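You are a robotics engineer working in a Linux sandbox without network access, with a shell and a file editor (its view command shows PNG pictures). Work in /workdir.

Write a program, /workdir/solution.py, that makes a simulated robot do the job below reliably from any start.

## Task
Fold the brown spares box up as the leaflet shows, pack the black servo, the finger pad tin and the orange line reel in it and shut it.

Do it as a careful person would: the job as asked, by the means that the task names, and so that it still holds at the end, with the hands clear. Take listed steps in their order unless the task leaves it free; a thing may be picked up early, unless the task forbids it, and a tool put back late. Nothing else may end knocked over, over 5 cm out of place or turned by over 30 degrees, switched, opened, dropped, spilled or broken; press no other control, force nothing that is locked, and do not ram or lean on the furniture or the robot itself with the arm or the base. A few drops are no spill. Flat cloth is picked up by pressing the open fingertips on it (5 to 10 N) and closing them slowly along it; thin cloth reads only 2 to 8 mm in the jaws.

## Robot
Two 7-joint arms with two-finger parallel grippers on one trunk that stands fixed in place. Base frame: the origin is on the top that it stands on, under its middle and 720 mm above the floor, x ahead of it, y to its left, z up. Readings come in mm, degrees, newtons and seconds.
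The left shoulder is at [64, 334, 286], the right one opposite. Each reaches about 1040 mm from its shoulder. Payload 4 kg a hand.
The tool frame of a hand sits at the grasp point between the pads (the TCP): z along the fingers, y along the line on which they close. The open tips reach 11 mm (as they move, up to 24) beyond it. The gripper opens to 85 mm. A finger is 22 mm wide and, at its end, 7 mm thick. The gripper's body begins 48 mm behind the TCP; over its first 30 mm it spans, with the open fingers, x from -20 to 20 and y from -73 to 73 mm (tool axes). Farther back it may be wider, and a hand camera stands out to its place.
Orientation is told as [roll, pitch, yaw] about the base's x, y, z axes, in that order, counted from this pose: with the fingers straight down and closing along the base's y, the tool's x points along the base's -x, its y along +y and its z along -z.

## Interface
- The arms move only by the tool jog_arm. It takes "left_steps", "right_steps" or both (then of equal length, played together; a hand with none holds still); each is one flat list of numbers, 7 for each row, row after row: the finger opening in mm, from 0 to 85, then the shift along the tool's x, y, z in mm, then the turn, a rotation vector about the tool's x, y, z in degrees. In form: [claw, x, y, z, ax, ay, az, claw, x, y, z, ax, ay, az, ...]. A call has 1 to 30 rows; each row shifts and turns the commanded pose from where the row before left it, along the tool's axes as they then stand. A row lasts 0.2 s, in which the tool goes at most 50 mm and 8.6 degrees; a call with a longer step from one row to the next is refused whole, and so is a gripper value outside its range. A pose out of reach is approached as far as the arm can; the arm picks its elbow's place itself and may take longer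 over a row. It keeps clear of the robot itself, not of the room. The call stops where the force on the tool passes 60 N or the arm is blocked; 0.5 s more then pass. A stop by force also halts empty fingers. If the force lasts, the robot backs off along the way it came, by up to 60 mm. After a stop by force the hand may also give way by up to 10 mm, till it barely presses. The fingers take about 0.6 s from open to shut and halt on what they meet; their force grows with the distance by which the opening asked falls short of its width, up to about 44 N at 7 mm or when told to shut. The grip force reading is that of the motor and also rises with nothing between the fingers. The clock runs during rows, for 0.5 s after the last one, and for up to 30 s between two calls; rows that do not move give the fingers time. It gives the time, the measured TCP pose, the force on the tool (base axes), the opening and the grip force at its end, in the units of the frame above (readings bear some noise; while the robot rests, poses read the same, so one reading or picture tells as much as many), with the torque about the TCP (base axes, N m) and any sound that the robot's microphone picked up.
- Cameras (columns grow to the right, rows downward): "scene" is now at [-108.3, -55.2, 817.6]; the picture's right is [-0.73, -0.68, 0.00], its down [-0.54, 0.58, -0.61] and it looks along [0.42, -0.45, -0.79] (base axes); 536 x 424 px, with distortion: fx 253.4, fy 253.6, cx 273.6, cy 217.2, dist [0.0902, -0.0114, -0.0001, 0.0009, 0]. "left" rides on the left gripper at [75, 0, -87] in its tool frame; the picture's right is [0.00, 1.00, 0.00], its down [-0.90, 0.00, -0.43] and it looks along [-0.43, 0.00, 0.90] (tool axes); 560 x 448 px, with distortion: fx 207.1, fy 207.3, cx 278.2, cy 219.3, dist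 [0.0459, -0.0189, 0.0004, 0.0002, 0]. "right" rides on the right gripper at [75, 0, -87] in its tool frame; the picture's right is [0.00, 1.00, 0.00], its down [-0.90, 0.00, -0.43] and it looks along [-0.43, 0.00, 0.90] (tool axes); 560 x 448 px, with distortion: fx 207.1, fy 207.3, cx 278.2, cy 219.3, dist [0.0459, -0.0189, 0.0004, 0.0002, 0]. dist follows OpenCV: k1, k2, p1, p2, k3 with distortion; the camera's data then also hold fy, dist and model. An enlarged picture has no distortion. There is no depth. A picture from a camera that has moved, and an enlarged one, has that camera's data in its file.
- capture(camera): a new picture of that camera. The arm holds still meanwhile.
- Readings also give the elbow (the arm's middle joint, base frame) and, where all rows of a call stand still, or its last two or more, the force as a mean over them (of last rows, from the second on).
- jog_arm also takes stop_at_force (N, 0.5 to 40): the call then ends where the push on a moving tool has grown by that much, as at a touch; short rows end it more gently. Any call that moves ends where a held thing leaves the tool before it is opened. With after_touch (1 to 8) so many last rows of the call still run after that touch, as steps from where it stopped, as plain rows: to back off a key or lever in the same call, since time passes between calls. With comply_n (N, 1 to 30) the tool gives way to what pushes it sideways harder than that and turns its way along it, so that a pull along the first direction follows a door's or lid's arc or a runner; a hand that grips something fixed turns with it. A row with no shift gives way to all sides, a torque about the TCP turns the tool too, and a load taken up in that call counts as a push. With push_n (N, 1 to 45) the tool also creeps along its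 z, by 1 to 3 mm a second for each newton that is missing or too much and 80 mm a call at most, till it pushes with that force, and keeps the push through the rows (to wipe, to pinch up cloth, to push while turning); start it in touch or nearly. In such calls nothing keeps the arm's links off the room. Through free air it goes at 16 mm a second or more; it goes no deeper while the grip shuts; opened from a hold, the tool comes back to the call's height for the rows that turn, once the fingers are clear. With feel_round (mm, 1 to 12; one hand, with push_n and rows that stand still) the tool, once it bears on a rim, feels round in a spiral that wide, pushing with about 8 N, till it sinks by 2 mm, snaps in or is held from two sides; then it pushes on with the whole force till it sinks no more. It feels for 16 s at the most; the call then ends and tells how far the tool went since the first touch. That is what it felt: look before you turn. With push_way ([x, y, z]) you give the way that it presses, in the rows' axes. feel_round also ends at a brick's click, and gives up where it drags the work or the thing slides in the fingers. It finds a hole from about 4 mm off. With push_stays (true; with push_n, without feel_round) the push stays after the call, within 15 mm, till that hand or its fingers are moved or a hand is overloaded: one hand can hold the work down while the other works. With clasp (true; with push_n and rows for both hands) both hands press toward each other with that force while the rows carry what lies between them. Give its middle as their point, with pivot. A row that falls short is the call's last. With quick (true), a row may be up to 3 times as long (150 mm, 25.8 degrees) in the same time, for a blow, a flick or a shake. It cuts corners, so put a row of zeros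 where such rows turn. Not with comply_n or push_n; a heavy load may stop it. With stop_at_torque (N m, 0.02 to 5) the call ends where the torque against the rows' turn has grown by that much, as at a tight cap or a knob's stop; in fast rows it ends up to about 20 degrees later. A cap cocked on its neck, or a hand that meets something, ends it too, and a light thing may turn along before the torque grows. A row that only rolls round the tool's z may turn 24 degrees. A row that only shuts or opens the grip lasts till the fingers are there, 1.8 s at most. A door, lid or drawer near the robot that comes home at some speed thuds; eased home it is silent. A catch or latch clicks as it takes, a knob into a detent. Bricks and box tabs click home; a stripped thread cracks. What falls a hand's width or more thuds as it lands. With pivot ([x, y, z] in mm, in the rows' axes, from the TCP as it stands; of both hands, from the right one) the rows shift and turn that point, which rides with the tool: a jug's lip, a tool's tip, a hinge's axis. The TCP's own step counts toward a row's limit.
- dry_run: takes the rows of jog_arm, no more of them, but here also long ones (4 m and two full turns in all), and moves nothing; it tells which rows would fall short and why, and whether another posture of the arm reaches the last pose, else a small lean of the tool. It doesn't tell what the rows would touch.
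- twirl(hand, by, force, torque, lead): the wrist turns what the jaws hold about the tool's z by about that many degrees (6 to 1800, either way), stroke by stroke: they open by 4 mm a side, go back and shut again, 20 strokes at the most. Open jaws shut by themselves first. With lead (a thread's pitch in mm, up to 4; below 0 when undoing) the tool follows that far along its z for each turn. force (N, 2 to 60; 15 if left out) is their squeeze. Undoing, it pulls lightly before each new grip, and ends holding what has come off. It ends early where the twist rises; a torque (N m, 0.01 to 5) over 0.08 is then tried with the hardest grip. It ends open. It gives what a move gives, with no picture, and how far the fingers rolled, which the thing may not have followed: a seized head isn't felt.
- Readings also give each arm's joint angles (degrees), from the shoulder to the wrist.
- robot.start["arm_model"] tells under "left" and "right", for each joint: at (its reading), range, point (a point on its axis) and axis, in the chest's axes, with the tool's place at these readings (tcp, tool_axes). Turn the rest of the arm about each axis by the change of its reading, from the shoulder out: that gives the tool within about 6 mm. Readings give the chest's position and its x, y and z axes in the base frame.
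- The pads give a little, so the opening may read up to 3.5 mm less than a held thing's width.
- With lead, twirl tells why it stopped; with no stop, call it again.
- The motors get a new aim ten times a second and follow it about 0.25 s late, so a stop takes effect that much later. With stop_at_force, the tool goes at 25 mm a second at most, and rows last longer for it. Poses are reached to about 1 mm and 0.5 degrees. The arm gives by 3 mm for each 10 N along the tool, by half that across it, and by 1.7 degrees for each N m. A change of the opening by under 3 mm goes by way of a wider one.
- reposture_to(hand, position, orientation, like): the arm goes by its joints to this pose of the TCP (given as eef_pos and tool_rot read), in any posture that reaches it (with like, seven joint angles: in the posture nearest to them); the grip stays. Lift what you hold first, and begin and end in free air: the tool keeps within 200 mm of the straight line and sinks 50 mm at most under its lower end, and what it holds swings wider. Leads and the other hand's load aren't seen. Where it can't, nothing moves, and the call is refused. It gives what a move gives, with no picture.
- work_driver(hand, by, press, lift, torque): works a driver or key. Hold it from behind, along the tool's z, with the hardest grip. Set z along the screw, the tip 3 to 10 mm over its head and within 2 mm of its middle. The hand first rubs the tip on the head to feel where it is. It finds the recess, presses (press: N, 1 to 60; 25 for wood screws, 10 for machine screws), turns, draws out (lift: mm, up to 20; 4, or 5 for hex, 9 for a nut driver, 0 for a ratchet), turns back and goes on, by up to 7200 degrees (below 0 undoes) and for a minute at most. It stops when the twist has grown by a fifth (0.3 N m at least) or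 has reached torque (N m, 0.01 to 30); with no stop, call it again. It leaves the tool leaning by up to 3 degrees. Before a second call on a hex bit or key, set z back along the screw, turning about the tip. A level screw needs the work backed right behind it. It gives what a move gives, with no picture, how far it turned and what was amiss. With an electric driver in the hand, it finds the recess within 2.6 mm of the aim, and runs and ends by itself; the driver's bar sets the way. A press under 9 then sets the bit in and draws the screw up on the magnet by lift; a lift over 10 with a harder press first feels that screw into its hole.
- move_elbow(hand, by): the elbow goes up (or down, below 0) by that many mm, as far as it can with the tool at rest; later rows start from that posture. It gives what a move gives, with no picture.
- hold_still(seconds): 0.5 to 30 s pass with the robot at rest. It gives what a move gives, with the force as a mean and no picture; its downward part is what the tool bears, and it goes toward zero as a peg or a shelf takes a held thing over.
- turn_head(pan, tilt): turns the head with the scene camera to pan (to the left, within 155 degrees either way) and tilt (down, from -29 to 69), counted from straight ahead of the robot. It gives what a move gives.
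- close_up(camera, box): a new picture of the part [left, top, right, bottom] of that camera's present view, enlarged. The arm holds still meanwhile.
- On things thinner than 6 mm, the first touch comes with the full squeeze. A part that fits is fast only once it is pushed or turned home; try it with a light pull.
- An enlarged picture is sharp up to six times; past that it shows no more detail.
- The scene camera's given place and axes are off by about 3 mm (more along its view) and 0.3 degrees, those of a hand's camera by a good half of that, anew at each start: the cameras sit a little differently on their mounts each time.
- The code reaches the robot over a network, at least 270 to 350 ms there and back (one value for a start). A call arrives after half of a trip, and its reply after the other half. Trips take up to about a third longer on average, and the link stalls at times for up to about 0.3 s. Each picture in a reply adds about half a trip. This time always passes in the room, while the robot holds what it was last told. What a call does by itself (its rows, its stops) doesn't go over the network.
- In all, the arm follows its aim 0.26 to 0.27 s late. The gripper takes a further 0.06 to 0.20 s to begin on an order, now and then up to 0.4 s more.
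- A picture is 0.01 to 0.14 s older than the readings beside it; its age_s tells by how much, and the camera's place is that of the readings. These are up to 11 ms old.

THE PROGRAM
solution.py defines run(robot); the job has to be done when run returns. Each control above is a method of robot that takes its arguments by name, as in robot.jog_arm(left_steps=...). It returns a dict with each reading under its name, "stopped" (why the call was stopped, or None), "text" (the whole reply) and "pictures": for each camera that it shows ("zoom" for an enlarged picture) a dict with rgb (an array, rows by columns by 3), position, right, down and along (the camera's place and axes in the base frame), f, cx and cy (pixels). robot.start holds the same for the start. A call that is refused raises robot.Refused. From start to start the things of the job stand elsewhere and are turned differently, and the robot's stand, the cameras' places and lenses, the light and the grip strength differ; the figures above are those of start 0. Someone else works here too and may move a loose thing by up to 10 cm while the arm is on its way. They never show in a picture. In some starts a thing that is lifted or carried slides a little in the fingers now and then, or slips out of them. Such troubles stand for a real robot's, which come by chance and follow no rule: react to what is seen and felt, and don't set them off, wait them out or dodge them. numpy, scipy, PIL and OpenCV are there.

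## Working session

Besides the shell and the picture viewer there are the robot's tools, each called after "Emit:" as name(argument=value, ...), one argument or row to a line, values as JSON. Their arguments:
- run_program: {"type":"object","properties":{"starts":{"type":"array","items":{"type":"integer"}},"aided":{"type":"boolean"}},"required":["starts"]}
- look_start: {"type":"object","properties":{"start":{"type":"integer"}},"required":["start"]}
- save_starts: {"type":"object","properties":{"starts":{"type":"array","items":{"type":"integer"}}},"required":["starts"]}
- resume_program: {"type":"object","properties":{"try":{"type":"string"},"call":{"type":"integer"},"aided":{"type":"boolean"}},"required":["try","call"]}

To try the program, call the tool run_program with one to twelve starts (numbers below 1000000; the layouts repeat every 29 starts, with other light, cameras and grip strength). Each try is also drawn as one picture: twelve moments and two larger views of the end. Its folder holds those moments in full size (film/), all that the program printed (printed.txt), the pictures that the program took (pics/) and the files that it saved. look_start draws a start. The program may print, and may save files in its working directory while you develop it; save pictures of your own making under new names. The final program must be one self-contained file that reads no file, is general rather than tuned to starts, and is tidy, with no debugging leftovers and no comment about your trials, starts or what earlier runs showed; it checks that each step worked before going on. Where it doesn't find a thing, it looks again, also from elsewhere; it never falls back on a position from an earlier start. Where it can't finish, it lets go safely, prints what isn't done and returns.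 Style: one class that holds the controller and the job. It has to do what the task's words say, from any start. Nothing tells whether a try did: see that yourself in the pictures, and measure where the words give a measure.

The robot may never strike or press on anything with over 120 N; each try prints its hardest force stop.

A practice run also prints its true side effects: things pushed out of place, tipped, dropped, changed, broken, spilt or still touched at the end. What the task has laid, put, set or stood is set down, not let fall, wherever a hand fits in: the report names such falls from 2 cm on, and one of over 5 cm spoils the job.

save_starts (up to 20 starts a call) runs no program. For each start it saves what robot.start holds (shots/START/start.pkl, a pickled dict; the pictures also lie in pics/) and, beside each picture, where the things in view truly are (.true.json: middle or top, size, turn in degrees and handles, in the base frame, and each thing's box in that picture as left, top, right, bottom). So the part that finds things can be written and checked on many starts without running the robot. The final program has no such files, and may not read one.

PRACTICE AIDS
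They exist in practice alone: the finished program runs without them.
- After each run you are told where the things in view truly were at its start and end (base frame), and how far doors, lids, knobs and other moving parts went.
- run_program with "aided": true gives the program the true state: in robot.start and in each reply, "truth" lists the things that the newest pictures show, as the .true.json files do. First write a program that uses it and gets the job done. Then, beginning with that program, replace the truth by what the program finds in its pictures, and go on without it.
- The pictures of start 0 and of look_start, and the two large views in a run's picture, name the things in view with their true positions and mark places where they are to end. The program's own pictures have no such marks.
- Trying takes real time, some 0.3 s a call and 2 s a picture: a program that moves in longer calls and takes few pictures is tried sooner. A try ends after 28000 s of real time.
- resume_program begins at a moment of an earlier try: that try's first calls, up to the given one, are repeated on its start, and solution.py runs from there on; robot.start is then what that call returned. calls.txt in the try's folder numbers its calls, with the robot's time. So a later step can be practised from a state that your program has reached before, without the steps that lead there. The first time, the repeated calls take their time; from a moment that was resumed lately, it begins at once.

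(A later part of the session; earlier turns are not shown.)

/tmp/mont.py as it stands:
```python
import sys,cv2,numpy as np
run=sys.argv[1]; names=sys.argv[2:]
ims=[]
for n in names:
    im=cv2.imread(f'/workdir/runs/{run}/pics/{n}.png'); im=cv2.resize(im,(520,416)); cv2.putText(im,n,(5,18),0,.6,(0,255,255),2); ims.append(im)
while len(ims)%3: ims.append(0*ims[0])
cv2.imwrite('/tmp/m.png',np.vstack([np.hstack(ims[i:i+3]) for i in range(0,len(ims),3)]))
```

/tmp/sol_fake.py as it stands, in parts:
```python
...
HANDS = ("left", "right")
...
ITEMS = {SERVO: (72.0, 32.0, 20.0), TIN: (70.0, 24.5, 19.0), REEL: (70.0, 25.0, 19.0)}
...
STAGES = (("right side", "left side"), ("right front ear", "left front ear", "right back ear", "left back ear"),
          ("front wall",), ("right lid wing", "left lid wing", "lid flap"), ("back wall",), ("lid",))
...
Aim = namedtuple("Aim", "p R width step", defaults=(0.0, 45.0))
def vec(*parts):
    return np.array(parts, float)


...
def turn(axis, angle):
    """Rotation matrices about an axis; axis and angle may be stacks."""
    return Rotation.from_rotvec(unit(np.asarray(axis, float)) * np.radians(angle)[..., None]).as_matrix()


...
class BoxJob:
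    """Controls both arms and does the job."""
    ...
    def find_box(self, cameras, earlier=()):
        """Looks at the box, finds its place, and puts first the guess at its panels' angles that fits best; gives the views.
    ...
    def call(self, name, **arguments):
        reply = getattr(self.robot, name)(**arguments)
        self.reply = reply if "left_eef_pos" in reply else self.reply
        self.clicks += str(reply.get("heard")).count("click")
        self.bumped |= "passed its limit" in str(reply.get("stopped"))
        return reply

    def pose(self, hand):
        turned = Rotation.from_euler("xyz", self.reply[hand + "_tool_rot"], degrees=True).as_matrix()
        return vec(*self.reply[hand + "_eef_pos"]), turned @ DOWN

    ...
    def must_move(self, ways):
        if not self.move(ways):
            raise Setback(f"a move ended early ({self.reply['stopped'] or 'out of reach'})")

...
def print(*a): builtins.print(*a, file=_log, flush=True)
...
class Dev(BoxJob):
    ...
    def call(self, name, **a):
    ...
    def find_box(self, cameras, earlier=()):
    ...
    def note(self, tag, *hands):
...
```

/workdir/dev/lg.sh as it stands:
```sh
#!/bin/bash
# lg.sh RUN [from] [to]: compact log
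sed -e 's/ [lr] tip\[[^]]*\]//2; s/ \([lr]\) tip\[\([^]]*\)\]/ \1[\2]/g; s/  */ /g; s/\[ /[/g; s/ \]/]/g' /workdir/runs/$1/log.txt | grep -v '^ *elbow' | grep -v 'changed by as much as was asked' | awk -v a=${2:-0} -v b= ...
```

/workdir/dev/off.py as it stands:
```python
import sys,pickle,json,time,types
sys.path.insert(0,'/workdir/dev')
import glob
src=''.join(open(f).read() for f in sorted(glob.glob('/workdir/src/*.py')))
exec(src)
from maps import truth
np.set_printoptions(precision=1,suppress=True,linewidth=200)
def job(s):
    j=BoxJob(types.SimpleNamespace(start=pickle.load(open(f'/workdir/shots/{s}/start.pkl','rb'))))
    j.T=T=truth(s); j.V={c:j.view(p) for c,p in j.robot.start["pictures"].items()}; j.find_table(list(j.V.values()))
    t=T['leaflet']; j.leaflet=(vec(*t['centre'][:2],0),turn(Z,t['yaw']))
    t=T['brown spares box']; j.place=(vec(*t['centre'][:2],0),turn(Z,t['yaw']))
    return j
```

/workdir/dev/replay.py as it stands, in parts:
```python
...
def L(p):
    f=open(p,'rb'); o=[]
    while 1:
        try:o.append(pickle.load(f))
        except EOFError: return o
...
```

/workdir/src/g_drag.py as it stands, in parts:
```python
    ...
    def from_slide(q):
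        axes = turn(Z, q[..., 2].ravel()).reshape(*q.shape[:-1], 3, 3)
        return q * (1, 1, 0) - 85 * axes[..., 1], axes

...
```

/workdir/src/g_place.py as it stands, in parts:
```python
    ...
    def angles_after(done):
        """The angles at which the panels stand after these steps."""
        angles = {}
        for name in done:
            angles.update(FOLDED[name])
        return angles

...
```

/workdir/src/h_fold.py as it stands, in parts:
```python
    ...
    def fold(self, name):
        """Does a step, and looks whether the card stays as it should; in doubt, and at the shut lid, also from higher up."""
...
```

View /tmp/m.png

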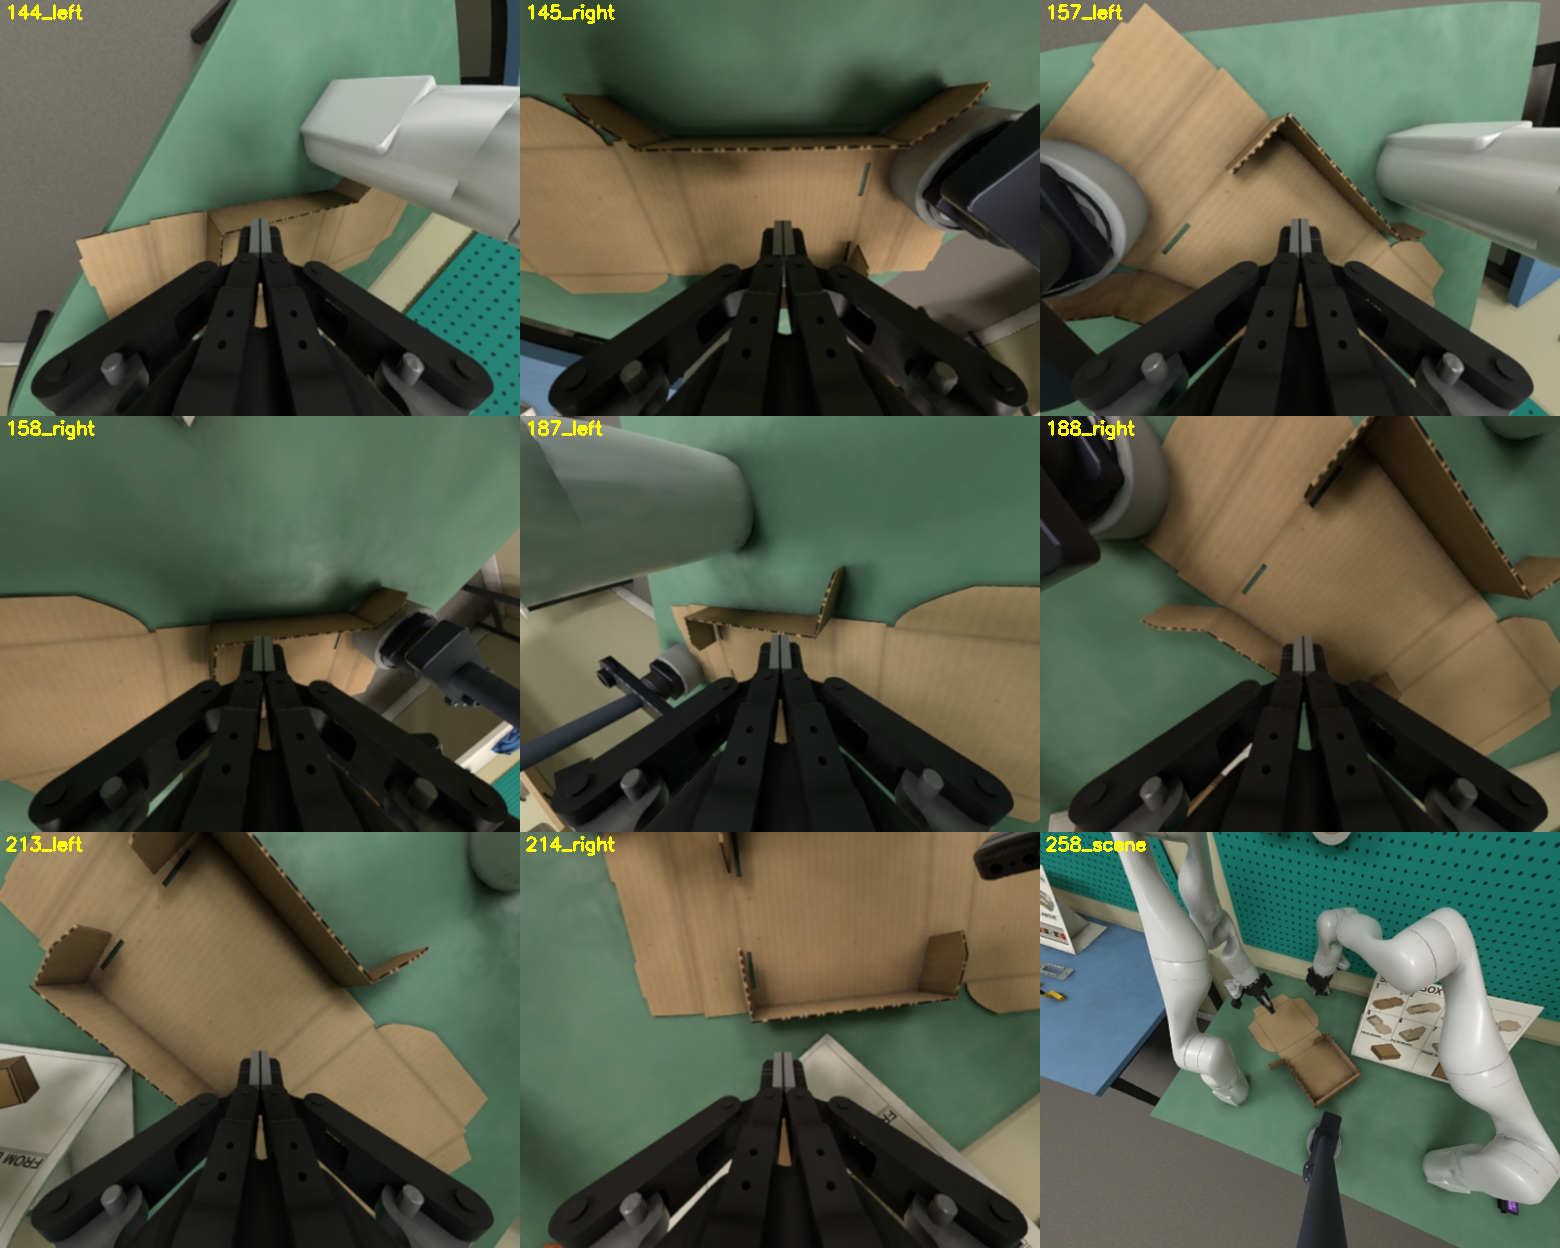

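```bash
cd /workdir; python /tmp/mont.py 068_start54 169_right 179_left 180_right; cat dev/replay.py | head -50; cat dev/mk.sh
cat > dev/e30.py <<'E'
PRE = {}
def run(robot):
    j = Dev(robot)
    T = j.T
    print({k: (v.get('centre'), v.get('now')) for k, v in T.items()})
    j.table = np.array(TABLE); j.leaflet = (vec(*LEAF[:2], 0), turn(Z, LEAF[2]))
    j.done = [n for names in STAGES[:-1] for n in names]; j.packed = set(ITEMS)
    j.place = j.from_slide(vec(*PLACE)); j.angles = j.angles_after(j.done); j.guesses = [dict(j.angles)]
    j.aim = {h: a._replace(width=0.0) for h, a in j.aim.items()}
    j.find_box(HANDS)
    try:
        j.fold('lid')
    except Setback as e: print('setback', e)
    builtins.print('end')
E
```

```text
"""offline replay of looks: L(path), setup(entry,start) -> job with .views; overlay(j,views,[(q,angles,colour)])"""
import os; os.environ['OMP_NUM_THREADS']=os.environ['OPENBLAS_NUM_THREADS']='1'
import sys; sys.path.insert(0,'/workdir/dev')
from off import *
SH=lambda n: ''.join(w[0] for w in n.split()).upper() if ' ' in n else n
def L(p):
    f=open(p,'rb'); o=[]
    while 1:
        try:o.append(pickle.load(f))
        except EOFError: return o
def looks(run): return L(glob.glob(f'/workdir/runs/{run}')[0]+'/looks.pkl')
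_base={}
def setup(e,s):
    n,kind,shots,state,args,T,tp=e
    if s%29 not in _base: _base[s%29]=pickle.load(open(f'/workdir/shots/{s%29}/start.pkl','rb'))
    j=BoxJob(types.SimpleNamespace(start=_base[s%29])); j.__dict__.update({k:v for k,v in state.items() if k not in('radii',)}); j.aim={h:Aim(*x) for h,x in j.aim.items()}
    j.views=[]; j.pics=[]
    for p,r in shots:
        j.reply=r; p={**p,'rgb':cv2.imdecode(p['rgb'],1)}; j.pics.append(p); j.views.append(j.crop(j.view(p)))
    j.T,j.tp=T,tp; j.true={k:v['now'] for k,v in T.items() if 'now' in v and k in PANELS}
    return j
def overlay(j,models,mask=False):
    out=[]
    for p,v in zip(j.pics,j.views):
        lens=np.array([(p['f'],0,p['cx']),(0,p.get('fy',p['f']),p['cy']),(0,0,1)])
        im=cv2.undistort(p['rgb'],lens,vec(*p.get('dist',(0,)*5)))[...,::-1].copy()
        if mask: im=(im*.45+np.stack([60*(v['card']==0),110*(v['card']<0),140*(v['card']>0)],-1)).astype(np.uint8)
        for q,angles,col in models:
            for name,(R,t) in j.panel_frames(angles).items():
                o=np.array([(x,y,1.5) for x,y in PANELS[name][3]]); o=np.concatenate([np.linspace(a,b,8) for a,b in zip(o,np.roll(o,-1,0))])
                u,w,d=j.project(v,j.placed([o@R.T+t-85*Y],q)[0]); ok=d>10
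                if ok.sum()>1: cv2.polylines(im,[(16*np.c_[u,w][ok]).astype(np.int32)],False,col,1,cv2.LINE_AA,4)
        out.append(cv2.resize(im,(560,448)))
    return np.hstack(out)
#!/bin/bash
# mk.sh eN [run call]... : build experiment (with the states saved after those calls of those runs)
cd /workdir; cat src/*.py dev/devjob.py dev/$1.py > solution.py; shift
if [ -n "$1" ]; then python - "$@" >> solution.py <<'P'
import sys,glob,pickle,base64
out=[]
for run,call in zip(sys.argv[1::2],sys.argv[2::2]):
    f=open(sorted(glob.glob(f'/workdir/runs/{run}*'),key=len)[0]+'/states.pkl','rb')
    while 1:
        n,s=pickle.load(f)
        if n==int(call): break
    out.append(base64.b64encode(pickle.dumps(s)))
print('STATE =',repr(out))
P
fi
python -m py_compile solution.py
```

View /tmp/m.png

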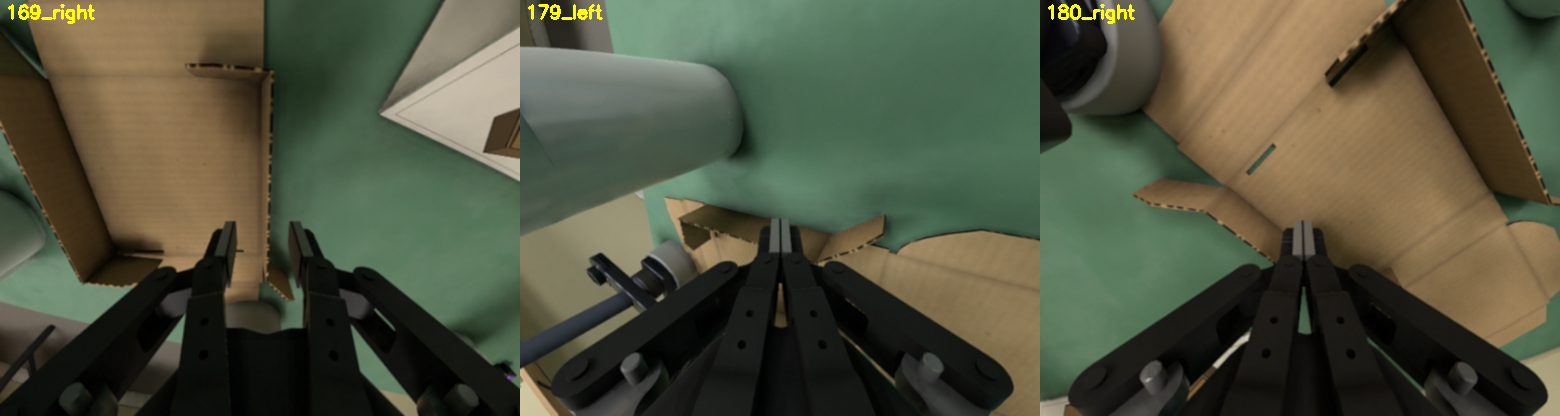

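```bash
cd /workdir; cat > dev/e30.py <<'E'


def run(robot):
    j = Dev(robot)
    j.aim = {h: Aim(*j.pose(h), 0.0) for h in HANDS}
    name = 'lid' if 'front wall' in j.done else 'left back ear'
    if name != 'lid':
        j.done = ['right side', 'left side', 'left front ear', 'right back ear']; j.angles = j.angles_after(j.done); j.guesses = [dict(j.angles)]
    if hasattr(j, 'tp') and 'box' in [t['name'].replace('brown spares ', '') for t in robot.start['truth']]: j.place = j.tp
    j.find_box(HANDS)
    if name != 'lid':
        real = j.must_move
        def slow(ways):
            if len(ways.get('left', ())) > 12:
                for k, aim in enumerate(ways['left']):
                    if k == 0 or aim is not ways['left'][k - 1]:
                        real({**ways, 'left': [aim]} if k == 0 else {'left': [aim]})
                        j.call('capture', camera='left') if k % 2 == 0 else None
                        j.note(f'k{k}', 'left', 'right')
            else: real(ways)
        j.must_move = slow
    try:
        j.fold(name)
    except Setback as e: print('setback', e)
    builtins.print('end')
E
bash dev/mk.sh e30 069_start49 261 069_start54 145
```

```text
(no output)
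```

Emit:
resume_program(
  try="068_start49",
  call=289,
  aided=true,
)

```text
start 49: the program ran to its end; ended at 726 s after 15 calls; force stops 0; side effects: kit box lid is still touched; picture: runs/070_start49/film.png
truly, at the start (base frame, mm): brown spares box middle [208.0, 111.0, 2.0], turned 14.0 degrees; black servo middle [9.0, -190.0, 10.0], turned 54.0 degrees; brown spares box inside top [207.0, 113.0, 3.0], turned 14.0 degrees; finger pad tin middle [311.0, -127.0, 10.0], turned 126.0 degrees; orange line reel middle [405.0, -179.0, 10.0], turned -166.0 degrees; leaflet middle [525.0, 105.0, 133.0], turned -92.0 degrees; brown spares box right front ear middle [349.0, 20.0, 2.0], turned to -0.0 degrees (shut 90.0, open 0.0); brown spares box right side middle [320.0, 139.0, 2.0], turned to 0.0 degrees (shut 90.0, open 0.0); brown spares box right back ear middle [291.0, 256.0, 2.0], turned to 0.0 degrees (shut 90.0, open 0.0); brown spares box front wall middle [236.0, -6.0, 2.0], turned to -0.0 degrees (shut 90.0, open 0.0); brown spares box wall top middle [243.0, -33.0, 2.0], turned to -0.0 degrees (shut 90.0, open 0.0); brown spares box inner wall middle [250.0, -60.0, 2.0], turned to 0.0 degrees (shut 90.0, open 0.0); brown spares box back wall middle [179.0, 229.0, 2.0], turned to -0.0 degrees (shut 90.0, open 0.0); brown spares box right lid wing middle [253.0, 370.0, 2.0], turned to 0.0 degrees (shut 90.0, open 0.0); brown spares box left front ear middle [124.0, -35.0, 2.0], turned to -0.0 degrees (shut 90.0, open 0.0); brown spares box left side middle [95.0, 84.0, 2.0], turned to 0.0 degrees (shut 90.0, open 0.0)
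truly, at the end (base frame, mm): brown spares box middle [285.0, 252.0, 2.0], turned -24.0 degrees; black servo middle [300.0, 294.0, 13.0], turned -10.0 degrees; brown spares box inside top [286.0, 253.0, 3.0], turned -24.0 degrees; finger pad tin middle [246.0, 257.0, 13.0], turned 126.0 degrees; orange line reel middle [310.0, 230.0, 13.0], turned -76.0 degrees; brown spares box lid middle [312.0, 312.0, 123.0], turned to 57.8 degrees (shut 90.0, open 0.0); brown spares box right lid wing middle [382.0, 262.0, 115.0], turned to 96.9 degrees (shut 90.0, open 0.0); brown spares box left lid wing middle [227.0, 330.0, 115.0], turned to 96.9 degrees (shut 90.0, open 0.0); brown spares box back wall middle [328.0, 349.0, 24.0], turned to 65.6 degrees (shut 90.0, open 0.0); brown spares box lid flap middle [285.0, 253.0, 212.0], turned to 15.1 degrees (shut 90.0, open 0.0); brown spares box right back ear middle [382.0, 312.0, 26.0], turned to 87.7 degrees (shut 90.0, open 0.0); brown spares box left back ear middle [264.0, 364.0, 26.0], turned to 87.7 degrees (shut 90.0, open 0.0); brown spares box wall top middle [247.0, 166.0, 51.0], turned to 88.5 degrees (shut 90.0, open 0.0); brown spares box right side middle [369.0, 215.0, 26.0], turned to 89.1 degrees (shut 90.0, open 0.0); brown spares box left side middle [201.0, 289.0, 26.0], turned to 89.1 degrees (shut 90.0, open 0.0); brown spares box front wall middle [246.0, 163.0, 26.0], turned to 89.4 degrees (shut 90.0, open 0.0)
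truly, parts that move: brown spares box right front ear turns from 90 (shut) to 0 (open) degrees: -0 at the start, -78.8 to 150.3 on the way, 89.6 at the end; brown spares box right side turns from 90 (shut) to 0 (open) degrees: 0 at the start, -0.1 to 161.4 on the way, 89.1 at the end; brown spares box right back ear turns from 90 (shut) to 0 (open) degrees: 0 at the start, -78.8 to 153.3 on the way, 87.7 at the end; brown spares box front wall turns from 90 (shut) to 0 (open) degrees: -0 at the start, -0.1 to 90.8 on the way, 89.4 at the end; brown spares box wall top turns from 90 (shut) to 0 (open) degrees: -0 at the start, -0 to 96.6 on the way, 88.5 at the end; brown spares box inner wall turns from 90 (shut) to 0 (open) degrees: 0 at the start, 0 to 108.7 on the way, 90.7 at the end; brown spares box back wall turns from 90 (shut) to 0 (open) degrees: -0 at the start, -0.2 to 90.7 on the way, 65.6 at the end; brown spares box right lid wing turns from 90 (shut) to 0 (open) degrees: 0 at the start, 0 to 172 on the way, 96.9 at the end
end
```

Emit:
resume_program(
  try="068_start54",
  call=149,
  aided=true,
)

```text
start 54: the program crashed; ended at 403 s after 2 calls; force stops 0; side effects: none; picture: runs/071_start54/film.png
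truly, at the start (base frame, mm): brown spares box middle [54.0, -174.0, 2.0], turned -1.0 degrees; black servo middle [-1.0, -428.0, 10.0], turned -11.0 degrees; brown spares box inside top [54.0, -172.0, 3.0], turned -1.0 degrees; finger pad tin middle [203.0, -419.0, 10.0], turned 81.0 degrees; orange line reel middle [311.0, -499.0, 10.0], turned 159.0 degrees; leaflet middle [422.0, -210.0, 133.0], turned -89.0 degrees; brown spares box right back ear middle [171.0, -55.0, 2.0], turned to 0.0 degrees (shut 90.0, open 0.0); brown spares box right lid wing middle [163.0, 65.0, 2.0], turned to 0.0 degrees (shut 90.0, open 0.0); brown spares box right side middle [170.0, -175.0, 2.0], turned to 0.0 degrees (shut 90.0, open 0.0); brown spares box back wall middle [55.0, -53.0, 2.0], turned to -0.0 degrees (shut 90.0, open 0.0); brown spares box lid middle [57.0, 63.0, 2.0], turned to 0.0 degrees (shut 90.0, open 0.0); brown spares box right front ear middle [168.0, -298.0, 2.0], turned to -0.0 degrees (shut 90.0, open 0.0)
truly, at the end (base frame, mm): brown spares box middle [185.0, 154.0, 2.0], turned -68.0 degrees; brown spares box inside top [187.0, 155.0, 3.0], turned -68.0 degrees; orange line reel middle [311.0, -499.0, 10.0], turned 159.0 degrees; brown spares box left back ear middle [249.0, 300.0, 25.0], turned to -38.3 degrees (shut 90.0, open 0.0); brown spares box right side middle [221.0, 68.0, 26.0], turned to 84.4 degrees (shut 90.0, open 0.0); brown spares box right front ear middle [120.0, 7.0, 24.0], turned to -37.4 degrees (shut 90.0, open 0.0); brown spares box left side middle [149.0, 241.0, 26.0], turned to 85.4 degrees (shut 90.0, open 0.0); brown spares box front wall middle [73.0, 108.0, 2.0], turned to 0.1 degrees (shut 90.0, open 0.0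); brown spares box left front ear middle [72.0, 177.0, 28.0], turned to 85.6 degrees (shut 90.0, open 0.0); brown spares box right back ear middle [298.0, 129.0, 29.0], turned to 86.7 degrees (shut 90.0, open 0.0); brown spares box wall top middle [47.0, 97.0, 2.0], turned to -0.0 degrees (shut 90.0, open 0.0); brown spares box inner wall middle [22.0, 87.0, 2.0], turned to -0.0 degrees (shut 90.0, open 0.0); brown spares box back wall middle [297.0, 201.0, 2.0], turned to -0.0 degrees (shut 90.0, open 0.0); brown spares box left lid wing middle [367.0, 345.0, 2.0], turned to 0.0 degrees (shut 90.0, open 0.0); brown spares box lid middle [404.0, 245.0, 2.0], turned to 0.0 degrees (shut 90.0, open 0.0); brown spares box right lid wing middle [448.0, 148.0, 2.0], turned to 0.0 degrees (shut 90.0, open 0.0)
truly, parts that move: brown spares box right back ear turns from 90 (shut) to 0 (open) degrees: 0 at the start, -77.9 to 153.3 on the way, 86.7 at the end; brown spares box right lid wing turns from 90 (shut) to 0 (open) degrees: 0 at the start, 0 to 0 on the way, 0 at the end; brown spares box right side turns from 90 (shut) to 0 (open) degrees: 0 at the start, -0.1 to 161.1 on the way, 84.4 at the end; brown spares box back wall turns from 90 (shut) to 0 (open) degrees: -0 at the start, -0 to 0.2 on the way, -0 at the end; brown spares box lid turns from 90 (shut) to 0 (open) degrees: 0 at the start, -0.2 to 0 on the way, 0 at the end; brown spares box right front ear turns from 90 (shut) to 0 (open) degrees: -0 at the start, -78 to -0 on the way, -37.4 at the end; brown spares box inner wall turns from 90 (shut) to 0 (open) degrees: 0 at the start, 0 to 0 on the way, -0 at the end; brown spares box wall top turns from 90 (shut) to 0 (open) degrees: -0 at the start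, -0 to -0 on the way, -0 at the end
Traceback (most recent call last):
  File "solution.py", line 2102, in run
    j.fold(name)
    ~~~~~~^^^^^^
  File "solution.py", line 1778, in fold
    moves.get(name, self.sweep_ear if "ear" in name else self.fold_flap)(name)
    ~~~~~~~~~~~~~~~~~~~~~~~~~~~~~~~~~~~~~~~~~~~~~~~~~~~~~~~~~~~~~~~~~~~~^^^^^^
  File "solution.py", line 1631, in sweep_ear
    hand, holder, push, hold = self.take_up(name)
                               ~~~~~~~~~~~~^^^^^^
  File "solution.py", line 2047, in take_up
    self.inside = 1; r = BoxJob.take_up(self, name, *a); hand, _, push, hold = r
                         ~~~~~~~~~~~~~~^^^^^^^^^^^^^^^^
  File "solution.py", line 1535, in take_up
    self.bring({h: self.posed(*pose) for h, pose in goals.items()})
    ~~~~~~~~~~^^^^^^^^^^^^^^^^^^^^^^^^^^^^^^^^^^^^^^^^^^^^^^^^^^^^^
  File "solution.py", line 2014, in bring
    try: BoxJob.bring(self, goals)
         ~~~~~~~~~~~~^^^^^^^^^^^^^
  File "solution.py", line 1015, in bring
    self.must_move(leg)
    ~~~~~~~~~~~~~~^^^^^
  File "solution.py", line 2099, in slow
    else: real(ways)
          ~~~~^^^^^^
  File "solution.py", line 896, in must_move
    if not self.move(ways):
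           ~~~~~~~~~^^^^^^
  File "solution.py", line 873, in move
    self.call("jog_arm", **options,
    ~~~~~~~~~^^^^^^^^^^^^^^^^^^^^^^
  File "solution.py", line 1950, in call
    with open('states.pkl', 'ab') as f: pickle.dump((self.ncall, self.state()), f)
                                        ~~~~~~~~~~~^^^^^^^^^^^^^^^^^^^^^^^^^^^^^^^
AttributeError: Can't get local object 'run.<locals>.slow'
```

```bash
cd /workdir; dev/lg.sh 070_start49; python - <<'E'
import sys; sys.path.insert(0,'dev'); from ed import sub
sub('dev/e30.py','j.must_move = slow','Dev.must_move = lambda self, ways: slow(ways)','real = j.must_move','real = lambda ways: BoxJob.must_move(j, ways)')
E
bash dev/mk.sh e30 069_start49 261 069_start54 145
```

```text
263 692 box [324.3 322.8 -24.4] moved 3.7 err [2.6 1.4] -0.4 LF58/27 BW29/0
267 698 box [324.3 322.8 -24.4] moved 0.0 err [2.6 1.4] -0.4 LF58/27 BW31/0
267 698 STEP lid 11 left at [0. 365.] 90 [0, 10] hold [10. -118.] -95 [23, -21]
268 703 . behind: l[-1.3 359.4 41.] e[-1 1 1] F[0 0 0] e[-1 0 1] F[1 0 0] | WT89 IW90 RLW99 lid5 LF27 
269 709 . raise: l[-1.9 103.6 193.] e[-2 0 1] F[0 1 0] e[-1 0 1] F[1 0 0] | lid16 LF34 
270 712 . raise: l[-1.9 77.9 67.8] e[-2 -1 3] F[-2 0 8] e[-1 0 1] F[0 -2 -1] | RBE89 BW84 RLW98 LBE89 lid68 LF8 
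271 715 . clamp: l[-2.7 87.2 55.8] e[0 0 11] F[4 -3 30] e[-1 0 1] F[0 0 0] | BW86 lid79 LF-6 | box [-3. 1.] 0.4 2 
272 716 . feel: r[-0.7 -105.6 40.6] e[-1 -1 1] F[0 -1 0] | lid81 | box [-3. 2.] 0.4 3 
273 719 . tuck 20: r[-0. -112.4 58.2] e[0 -2 0] F[0 -4 -1] | RLW97 lid87 LF55 | box [-4. 4.] 0.4 7 
274 721 . tuck 0: r[0.1 -100.4 56.4] e[0 -10 -2] F[0 -20 3] | RFE91 RBE93 FW91 BW91 LFE91 LBE94 lid81 LF69 | box [-4. 10.] 0.4 7 
setback the flap did not go in behind the front wall
```

Emit:
resume_program(
  try="068_start54",
  call=149,
  aided=true,
)

```text
start 54: the program ran to its end; ended at 441 s after 34 calls; force stops 0; side effects: none; picture: runs/072_start54/film.png
truly, at the start (base frame, mm): brown spares box middle [54.0, -174.0, 2.0], turned -1.0 degrees; black servo middle [-1.0, -428.0, 10.0], turned -11.0 degrees; brown spares box inside top [54.0, -172.0, 3.0], turned -1.0 degrees; finger pad tin middle [203.0, -419.0, 10.0], turned 81.0 degrees; orange line reel middle [311.0, -499.0, 10.0], turned 159.0 degrees; leaflet middle [422.0, -210.0, 133.0], turned -89.0 degrees; brown spares box right back ear middle [171.0, -55.0, 2.0], turned to 0.0 degrees (shut 90.0, open 0.0); brown spares box right lid wing middle [163.0, 65.0, 2.0], turned to 0.0 degrees (shut 90.0, open 0.0); brown spares box right side middle [170.0, -175.0, 2.0], turned to 0.0 degrees (shut 90.0, open 0.0); brown spares box back wall middle [55.0, -53.0, 2.0], turned to -0.0 degrees (shut 90.0, open 0.0); brown spares box lid middle [57.0, 63.0, 2.0], turned to 0.0 degrees (shut 90.0, open 0.0); brown spares box right front ear middle [168.0, -298.0, 2.0], turned to -0.0 degrees (shut 90.0, open 0.0)
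truly, at the end (base frame, mm): brown spares box middle [186.0, 153.0, 2.0], turned -68.0 degrees; brown spares box inside top [187.0, 154.0, 3.0], turned -68.0 degrees; orange line reel middle [311.0, -499.0, 10.0], turned 159.0 degrees; brown spares box right side middle [221.0, 66.0, 26.0], turned to 84.3 degrees (shut 90.0, open 0.0); brown spares box left back ear middle [251.0, 252.0, 28.0], turned to 81.2 degrees (shut 90.0, open 0.0); brown spares box left side middle [150.0, 240.0, 26.0], turned to 85.9 degrees (shut 90.0, open 0.0); brown spares box right front ear middle [120.0, 6.0, 24.0], turned to -37.3 degrees (shut 90.0, open 0.0); brown spares box front wall middle [74.0, 107.0, 2.0], turned to 0.1 degrees (shut 90.0, open 0.0); brown spares box left front ear middle [73.0, 177.0, 28.0], turned to 85.6 degrees (shut 90.0, open 0.0); brown spares box right back ear middle [299.0, 128.0, 29.0], turned to 86.7 degrees (shut 90.0, open 0.0); brown spares box wall top middle [48.0, 97.0, 2.0], turned to -0.0 degrees (shut 90.0, open 0.0); brown spares box back wall middle [298.0, 199.0, 2.0], turned to -0.0 degrees (shut 90.0, open 0.0); brown spares box inner wall middle [22.0, 86.0, 2.0], turned to -0.0 degrees (shut 90.0, open 0.0); brown spares box left lid wing middle [368.0, 343.0, 2.0], turned to 0.0 degrees (shut 90.0, open 0.0); brown spares box lid middle [405.0, 243.0, 2.0], turned to 0.0 degrees (shut 90.0, open 0.0); brown spares box right lid wing middle [449.0, 146.0, 2.0], turned to 0.0 degrees (shut 90.0, open 0.0)
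truly, parts that move: brown spares box right back ear turns from 90 (shut) to 0 (open) degrees: 0 at the start, 0 to 86.7 on the way, 86.7 at the end; brown spares box right lid wing turns from 90 (shut) to 0 (open) degrees: 0 at the start, 0 to 0 on the way, 0 at the end; brown spares box right side turns from 90 (shut) to 0 (open) degrees: 0 at the start, 0 to 84.4 on the way, 84.3 at the end; brown spares box back wall turns from 90 (shut) to 0 (open) degrees: -0 at the start, -0 to 0.1 on the way, -0 at the end; brown spares box lid turns from 90 (shut) to 0 (open) degrees: 0 at the start, -0.1 to 0 on the way, 0 at the end; brown spares box right front ear turns from 90 (shut) to 0 (open) degrees: -0 at the start, -37.4 to -0 on the way, -37.3 at the end; brown spares box left back ear turns from 90 (shut) to 0 (open) degrees: -38.3 at the start, -38.3 to 150.4 on the way, 81.2 at the end; brown spares box left side turns from 90 (shut) to 0 (open) degrees: 85.4 at the start, 80.1 to 92 on the way, 85.9 at the end
end
```

```bash
cd /workdir; dev/lg.sh 072_start54 | cut -c1-140; for d in runs/06[679]*; do dev/lg.sh $(basename $d) | grep -A8 "STEP lid" | grep -E "STEP lid|raise|clamp|feel|tuck 0" | sed -n '1p;3,6p' | sed -e 's/^[0-9]* [0-9]* *//; s/\. //; s/ e\[[^]]*\] F\[[^]]*\] |/ |/; s/hold.*//; s/[RL][BF]E[0-9]* //g; s/[RL]LW[0-9]* //g; s/| box.*//; s/feel.*|/feel/; s/tuck 0.*|/tuck0/; s/ e\[[^]]*\]//; s/STEP lid [0-9]* [a-z]* at \[[^]]*\]//' | tr '\n' ' ' | sed "s/^/$(basename $d | sed s/_start/:/) /"; echo; done | grep raise | cut -c1-200
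```

```text
147 401 box [263.5 185.6 -67.3] moved 2.4 err [1.4 -0.6] 0.8 
151 406 box [263.5 185.6 -67.4] moved 0.4 err [1.2 -0.6] 0.6 
151 406 STEP LBE 20 left at [-149. 93.] 176 [-2, 29] hold [47. -35.] -135 [5, -1]
153 409 . k0: l[-146.6 80. 9.5] e[2 -1 0] F[0 0 0] e[-3 1 14] F[1 -3 27] | RBE87 LFE86 
154 411 . k1: l[-144.1 98.4 9.2] e[2 -2 0] F[0 1 0] e[-3 1 14] F[1 -4 27] | 
156 412 . k2: l[-136.6 115.9 9.9] e[0 -2 1] F[-1 1 0] e[-3 1 14] F[1 -4 27] | LBE-34 
157 414 . k3: l[-118.1 131.2 10.1] e[1 1 1] F[0 -1 0] e[-3 1 14] F[2 -4 27] | LBE-11 
159 415 . k4: l[-98.5 136.9 10.6] e[3 1 1] F[-1 0 0] e[-3 1 14] F[1 -5 27] | LBE10 
160 417 . k5: l[-88.3 138.1 9.9] e[1 1 -1] F[0 0 1] e[-3 1 14] F[2 -4 27] | LBE23 
162 418 . k6: l[-75.9 134.5 9.9] e[1 0 -1] F[-1 -1 0] e[-3 1 14] F[2 -4 27] | LBE39 
163 420 . k7: l[-64.4 127.7 11.2] e[2 -1 0] F[0 1 0] e[-3 1 14] F[1 -2 27] | LS84 LBE56 
165 421 . k8: l[-58.1 120.5 11.3] e[1 0 0] F[0 1 1] e[-3 1 14] F[2 -3 27] | LBE69 
166 423 . k9: l[-51.4 110.7 11.] e[1 -1 -1] F[0 0 0] e[-3 1 14] F[1 -3 27] | LBE83 
168 424 . k10: l[-44.6 98.9 12.1] e[0 0 0] F[0 0 0] e[-3 1 14] F[1 -4 27] | LBE97 
169 426 . k11: l[-37.3 83.3 13.1] e[2 0 1] F[0 -1 0] e[-3 1 14] F[1 -3 26] | LS82 LBE110 
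171 427 . k12: l[-40. 65.9 12.2] e[0 2 1] F[0 1 0] e[-3 1 14] F[1 -4 29] | LBE125 
172 428 . k13: l[-49.1 47.7 11.5] e[0 0 0] F[1 0 0] e[-3 1 14] F[2 -3 27] | LBE145 
174 430 . k14: l[-53.1 38.4 11.5] e[1 0 0] F[1 0 0] e[-3 1 14] F[1 -4 26] | LS80 LBE150 
174 430 . swept: l[-53.1 38.4 11.5] e[1 0 0] F[1 0 0] e[-3 1 14] F[1 -4 26] | 
175 436 . nudged: l[-103.4 72.9 31.5] e[-1 0 0] F[-7 2 0] e[-3 1 14] F[1 -3 28] | LS92 LBE81 
179 439 box [265.5 185.1 -67.9] moved 2.5 err [0.7 1.4] 0.1 
179 439 . done left back ear: | LS86 
066:1  88 [-20, 10]  raise: l[-0.8 77.5 69.] F[-1 0 4] | BW90 lid50  clamp: l[-0.5 86.7 53.] F[0 -1 19] | lid71  feel BW88 lid72  tuck0 LF99 lid68  
066:10  121 [10, 26]  raise: l[-0.3 81. 70.5] F[0 0 2] | BW90 lid50  clamp: l[1.3 85.5 55.6] F[1 0 25] | lid71  feel LF46  tuck0 LF102  
066:15  121 [10, 26]  raise: l[-0.5 80.8 69.9] F[0 1 3] | BW90 lid47  clamp: l[0.4 87. 54.2] F[2 1 25] | lid71  feel lid70 LF46  tuck0 lid65 LF99  
066:17  92 [10, 26]  raise: l[-1.1 79.1 70.1] F[1 0 2] | lid50 BW90  clamp: l[-1.5 87.3 54.7] F[-1 -1 23] | lid72  feel lid73  tuck0 LF100  
066:2  88 [-20, 10]  raise: l[1. 79. 68.] F[0 0 3] | BW90 lid58  clamp: l[0.3 87.5 55.3] F[0 0 24] | BW88 lid74  feel  tuck0 lid73 LF101  
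066:22  62 [10, 10]  raise: l[-0.7 79.2 67.4] F[0 0 3] | BW90 lid56  clamp: l[-0.4 85.2 54.8] F[0 1 28] | lid71  feel lid70 LF43  tuck0 lid69 LF101  
066:25  93 [20, 18]  raise: l[-2.1 80.2 68.6] F[1 2 3] | BW90 lid53  clamp: l[-0.8 88. 54.5] F[0 0 24] | lid73  feel LF49  tuck0 LF98  
066:3  64 [20, 10]  raise: l[-0. 79.2 67.8] F[1 0 3] | lid57 BW90  clamp: l[0.8 87.3 55.2] F[-1 -1 25] | lid82 BW86  feel LF66  tuck0 LF60  
066:4  121 [10, 26]  raise: l[1.7 79.4 69.8] F[0 1 2] | lid41 BW90  clamp: l[0.5 86.9 52.3] F[-1 0 21] | lid68  feel LF40  tuck0 LF102 lid65  
066:9  118 [0, 10]  raise: l[0.1 82.2 66.6] F[0 0 3] | BW90 lid57  clamp: l[0.3 88.2 54.6] F[1 0 25] | lid72  feel  tuck0 LF100  
067:11  121 [10, 26]  raise: l[0.3 79.9 71.7] F[0 1 2] | BW90 lid47  clamp: l[-3. 84.8 55.2] F[2 0 26] | lid71  feel LF35  tuck0 LF100  
067:12  92 [20, 10]  raise: l[-0. 77.7 69.4] F[0 1 2] | BW90 lid57  clamp: l[-4.7 87.9 54.8] F[3 -1 26] | lid73  feel LF46  tuck0 LF96  
067:14  121 [10, 26]  raise: l[0.9 80.1 69.9] F[0 1 2] | BW90 lid50  clamp: l[-2.9 86.1 54.9] F[3 2 26] | lid71  feel LF46  tuck0 LF101  
067:16  92 [10, 18]  raise: l[-0.7 78.6 67.9] F[0 0 3] | BW90 lid55  clamp: l[-4.6 91.1 56.5] F[3 2 32] | lid58 LF32  feel lid57 LF34  tuck0 lid64 LF100  
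067:18  -88 [10, 24]  raise: l[0.1 79.5 70.8] F[0 0 2] | lid50 BW90  clamp: l[-4.4 88.4 54.4] F[2 1 25] | lid70  feel LF42  tuck0 lid67 LF102  
067:19  118 [0, 10]  raise: l[1.5 81.2 67.6] F[-1 -1 4] | BW90 lid54  clamp: l[-2.1 85.5 54.8] F[3 0 27] | lid71  feel LF42  tuck0 lid69 LF98  
067:3  64 [20, 10]  raise: l[0.9 78.1 65.8] F[0 0 3] | lid61 BW90 LF57  clamp: l[-3.6 89.5 55.1] F[3 -1 28] | lid73  feel lid74  tuck0 lid73 LF100  
067:4  121 [10, 26]  raise: l[0.4 79.9 71.1] F[-2 1 2] | lid48 BW90  clamp: l[-3.5 86.3 54.8] F[2 0 25] | lid71  feel LF42 lid70  tuck0 LF99 lid67  
067:5  64 [20, 10]  raise: l[-0.6 81.1 67.9] F[-1 1 3] | BW90 lid54  clamp: l[-4.1 92.1 53.] F[0 -1 26] | lid72  feel LF57  tuck0 LF102  
067:6  119 [20, 18]  raise: l[-0. 80.8 68.7] F[0 0 3] | BW90 lid53  clamp: l[-3.1 87.4 54.5] F[1 -1 25] | lid73  feel BW88 lid74 LF47  tuck0 lid72 LF98  
067:7  120 [10, 18]  raise: l[-1.1 82.2 69.7] F[1 0 2] | BW90 lid51  clamp: l[-5.1 87.2 54.6] F[1 0 24] | lid71  feel LF41  tuck0 lid66 LF99  
067:8  116 [-20, 10]  raise: l[-1.5 80.7 67.6] F[-1 1 3] | BW90 lid54  clamp: l[3. 91.7 53.3] F[0 -1 23] | lid72  feel lid73  tuck0 lid69 LF100  
069:29  120 [10, 18]  raise: l[-1. 81.1 68.7] F[0 0 3] | BW90 lid51 LF40  clamp: l[-5. 86.5 54.3] F[1 0 23] | lid71  feel LF42  tuck0 lid67 LF97  
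069:49  90 [0, 18]  raise: l[-0.6 79.9 67.5] F[1 1 3] | BW90 lid52  clamp: l[-0.5 90.6 56.7] F[2 2 29] | lid58 LF31  feel lid59 LF30  tuck0 lid62 LF97  
069:53  -86 [19, 23]  raise: l[0.1 79.2 70.6] F[0 0 3] | BW90 lid50  clamp: l[-4.4 88.2 58.5] F[3 2 29] | lid58 LF30  feel LF31  tuck0 lid66 LF98  
```

```bash
cd /workdir; python - <<'E'
import glob,re,sys,pickle
sys.path.insert(0,'dev')
from replay import *
for d in sorted(glob.glob('runs/06[679]*')):
    t=open(d+'/log.txt').read().split('\n')
    i=[k for k,l in enumerate(t) if 'STEP BW' in l]
    if not i: continue
    i=i[0]; n=int(t[i].split()[0])
    lf0=[m for l in t[:i] for m in re.findall(r' LF(-?\d+)(?![/\d])',l)]
    r=[l for l in t[i:i+12] if 'raised' in l or 'let go' in l][:2]
    st={k:s for k,s in L(d+'/states.pkl') if k in (n+3,)}
    s=st.get(n+3)
    hand=t[i].split()[5]
    R=s['place'][1].T@s['aim'][hand][1]
    print(d[5:].replace('_start',':'), re.sub(r'\s+',' ',t[i].split('at')[1].split('hold')[0]), 'late',np.degrees(np.arcsin(-R[:2,2])).round(), 'LF',lf0[-1:], [re.findall(r'(?:LF|BW| lid)-?\d+',l) for l in r])
E
```

```text
066:1  [ 81. 275.] -89 [-9, -8]  late [-3. -4.] LF ['59'] [['BW82', 'LF44', ' lid-7'], ['BW29', 'LF46', ' lid4']]
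066:10  [ 81. 280.] -93 [-9, 16]  late [-1.  8.] LF ['58'] [['BW84', ' lid-10', 'LF19'], ['BW30', ' lid4', 'LF39']]
066:15  [ 81. 280.] -93 [-9, 16]  late [-1.  8.] LF ['59'] [[' lid-10', 'LF17'], [' lid0', 'LF37']]
066:17  [ 81. 275.] -89 [-9, -8]  late [ -4. -16.] LF ['57'] [[' lid3', 'BW74'], [' lid8']]
066:2  [ 81. 275.] -89 [-9, -8]  late [ -4. -16.] LF ['59'] [[' lid9'], [' lid6']]
066:22  [ 81. 277.] -91 [-9, 4]  late [-1.  8.] LF ['57'] [['BW78', ' lid-1', 'LF8'], [' lid4', 'LF27']]
066:25  [-81. 275.] -91 [9, -8]  late [ 3. -4.] LF ['59'] [['BW77', ' lid-2', 'LF45'], [' lid6', 'LF46']]
066:3  [ 81. 275.] -89 [-9, -8]  late [ -4. -16.] LF ['60'] [[' lid-8'], [' lid6']]
066:4  [ 81. 280.] -93 [-9, 16]  late [-1.  8.] LF ['58'] [['LF15', ' lid-6'], ['LF34', ' lid4']]
066:9  [ 81. 277.] -91 [-9, 4]  late [-3. -4.] LF ['58'] [[' lid10', 'LF36'], [' lid7', 'LF45']]
067:11  [ 81. 296.] -93 [-9, 16]  late [-1.  8.] LF ['58'] [[' lid2', 'LF5'], ['LF25']]
067:12  [ 81. 296.] -93 [-9, 16]  late [-1.  8.] LF ['58'] [['BW82', ' lid-8', 'LF18'], [' lid1', 'LF37']]
067:14  [ 81. 296.] -93 [-9, 16]  late [-1.  8.] LF ['58'] [[' lid-7', 'LF19'], [' lid0', 'LF38']]
067:16  [ 81. 296.] 87 [-9, 16]  late [-1.  8.] LF ['58'] [['BW79', ' lid-2', 'LF10'], [' lid0', 'LF30']]
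067:18  [ 81. 296.] -93 [-9, 16]  late [-1.  8.] LF ['58'] [[' lid-9', 'LF20', 'BW82'], [' lid2', 'LF39', 'BW29']]
067:19  [ 81. 296.] -93 [-9, 16]  late [-1.  8.] LF ['60'] [[' lid5', 'LF7'], [' lid4', 'LF27']]
067:3  [ 81. 291.] -89 [-9, -8]  late [ -4. -16.] LF ['57'] [[' lid-7', 'BW81'], [' lid6', 'BW29']]
067:4  [ 81. 296.] -93 [-9, 16]  late [-1.  8.] LF ['57'] [['LF14', ' lid-4'], ['LF34', ' lid4']]
067:5  [ 81. 293.] -91 [-9, 4]  late [ -4. -16.] LF ['58'] [[' lid3', 'LF53'], [' lid7']]
067:6  [ 81. 296.] -93 [-9, 16]  late [-1.  8.] LF ['58'] [['BW83', ' lid-8', 'LF17'], [' lid2', 'LF37']]
067:7  [ 81. 296.] -93 [-9, 16]  late [-1.  8.] LF ['58'] [[' lid3', 'LF10'], [' lid4', 'LF30']]
067:8  [ 81. 291.] -89 [-9, -8]  late [-3. -4.] LF ['57'] [[' lid23', 'LF33'], [' lid10', 'LF45']]
069:29  [ 81. 296.] -93 [-9, 16]  late [-1.  8.] LF ['57'] [['BW77', ' lid1', 'LF9'], ['BW26', ' lid-1', 'LF28']]
069:49  [ 81. 296.] 87 [-9, 16]  late [-1.  8.] LF ['59'] [[' lid-4', 'LF10'], [' lid5', 'LF30']]
069:53  [ 81. 296.] 87 [-9, 16]  late [-1.  8.] LF ['58'] [['BW76', ' lid2', 'LF9'], ['LF28']]
```

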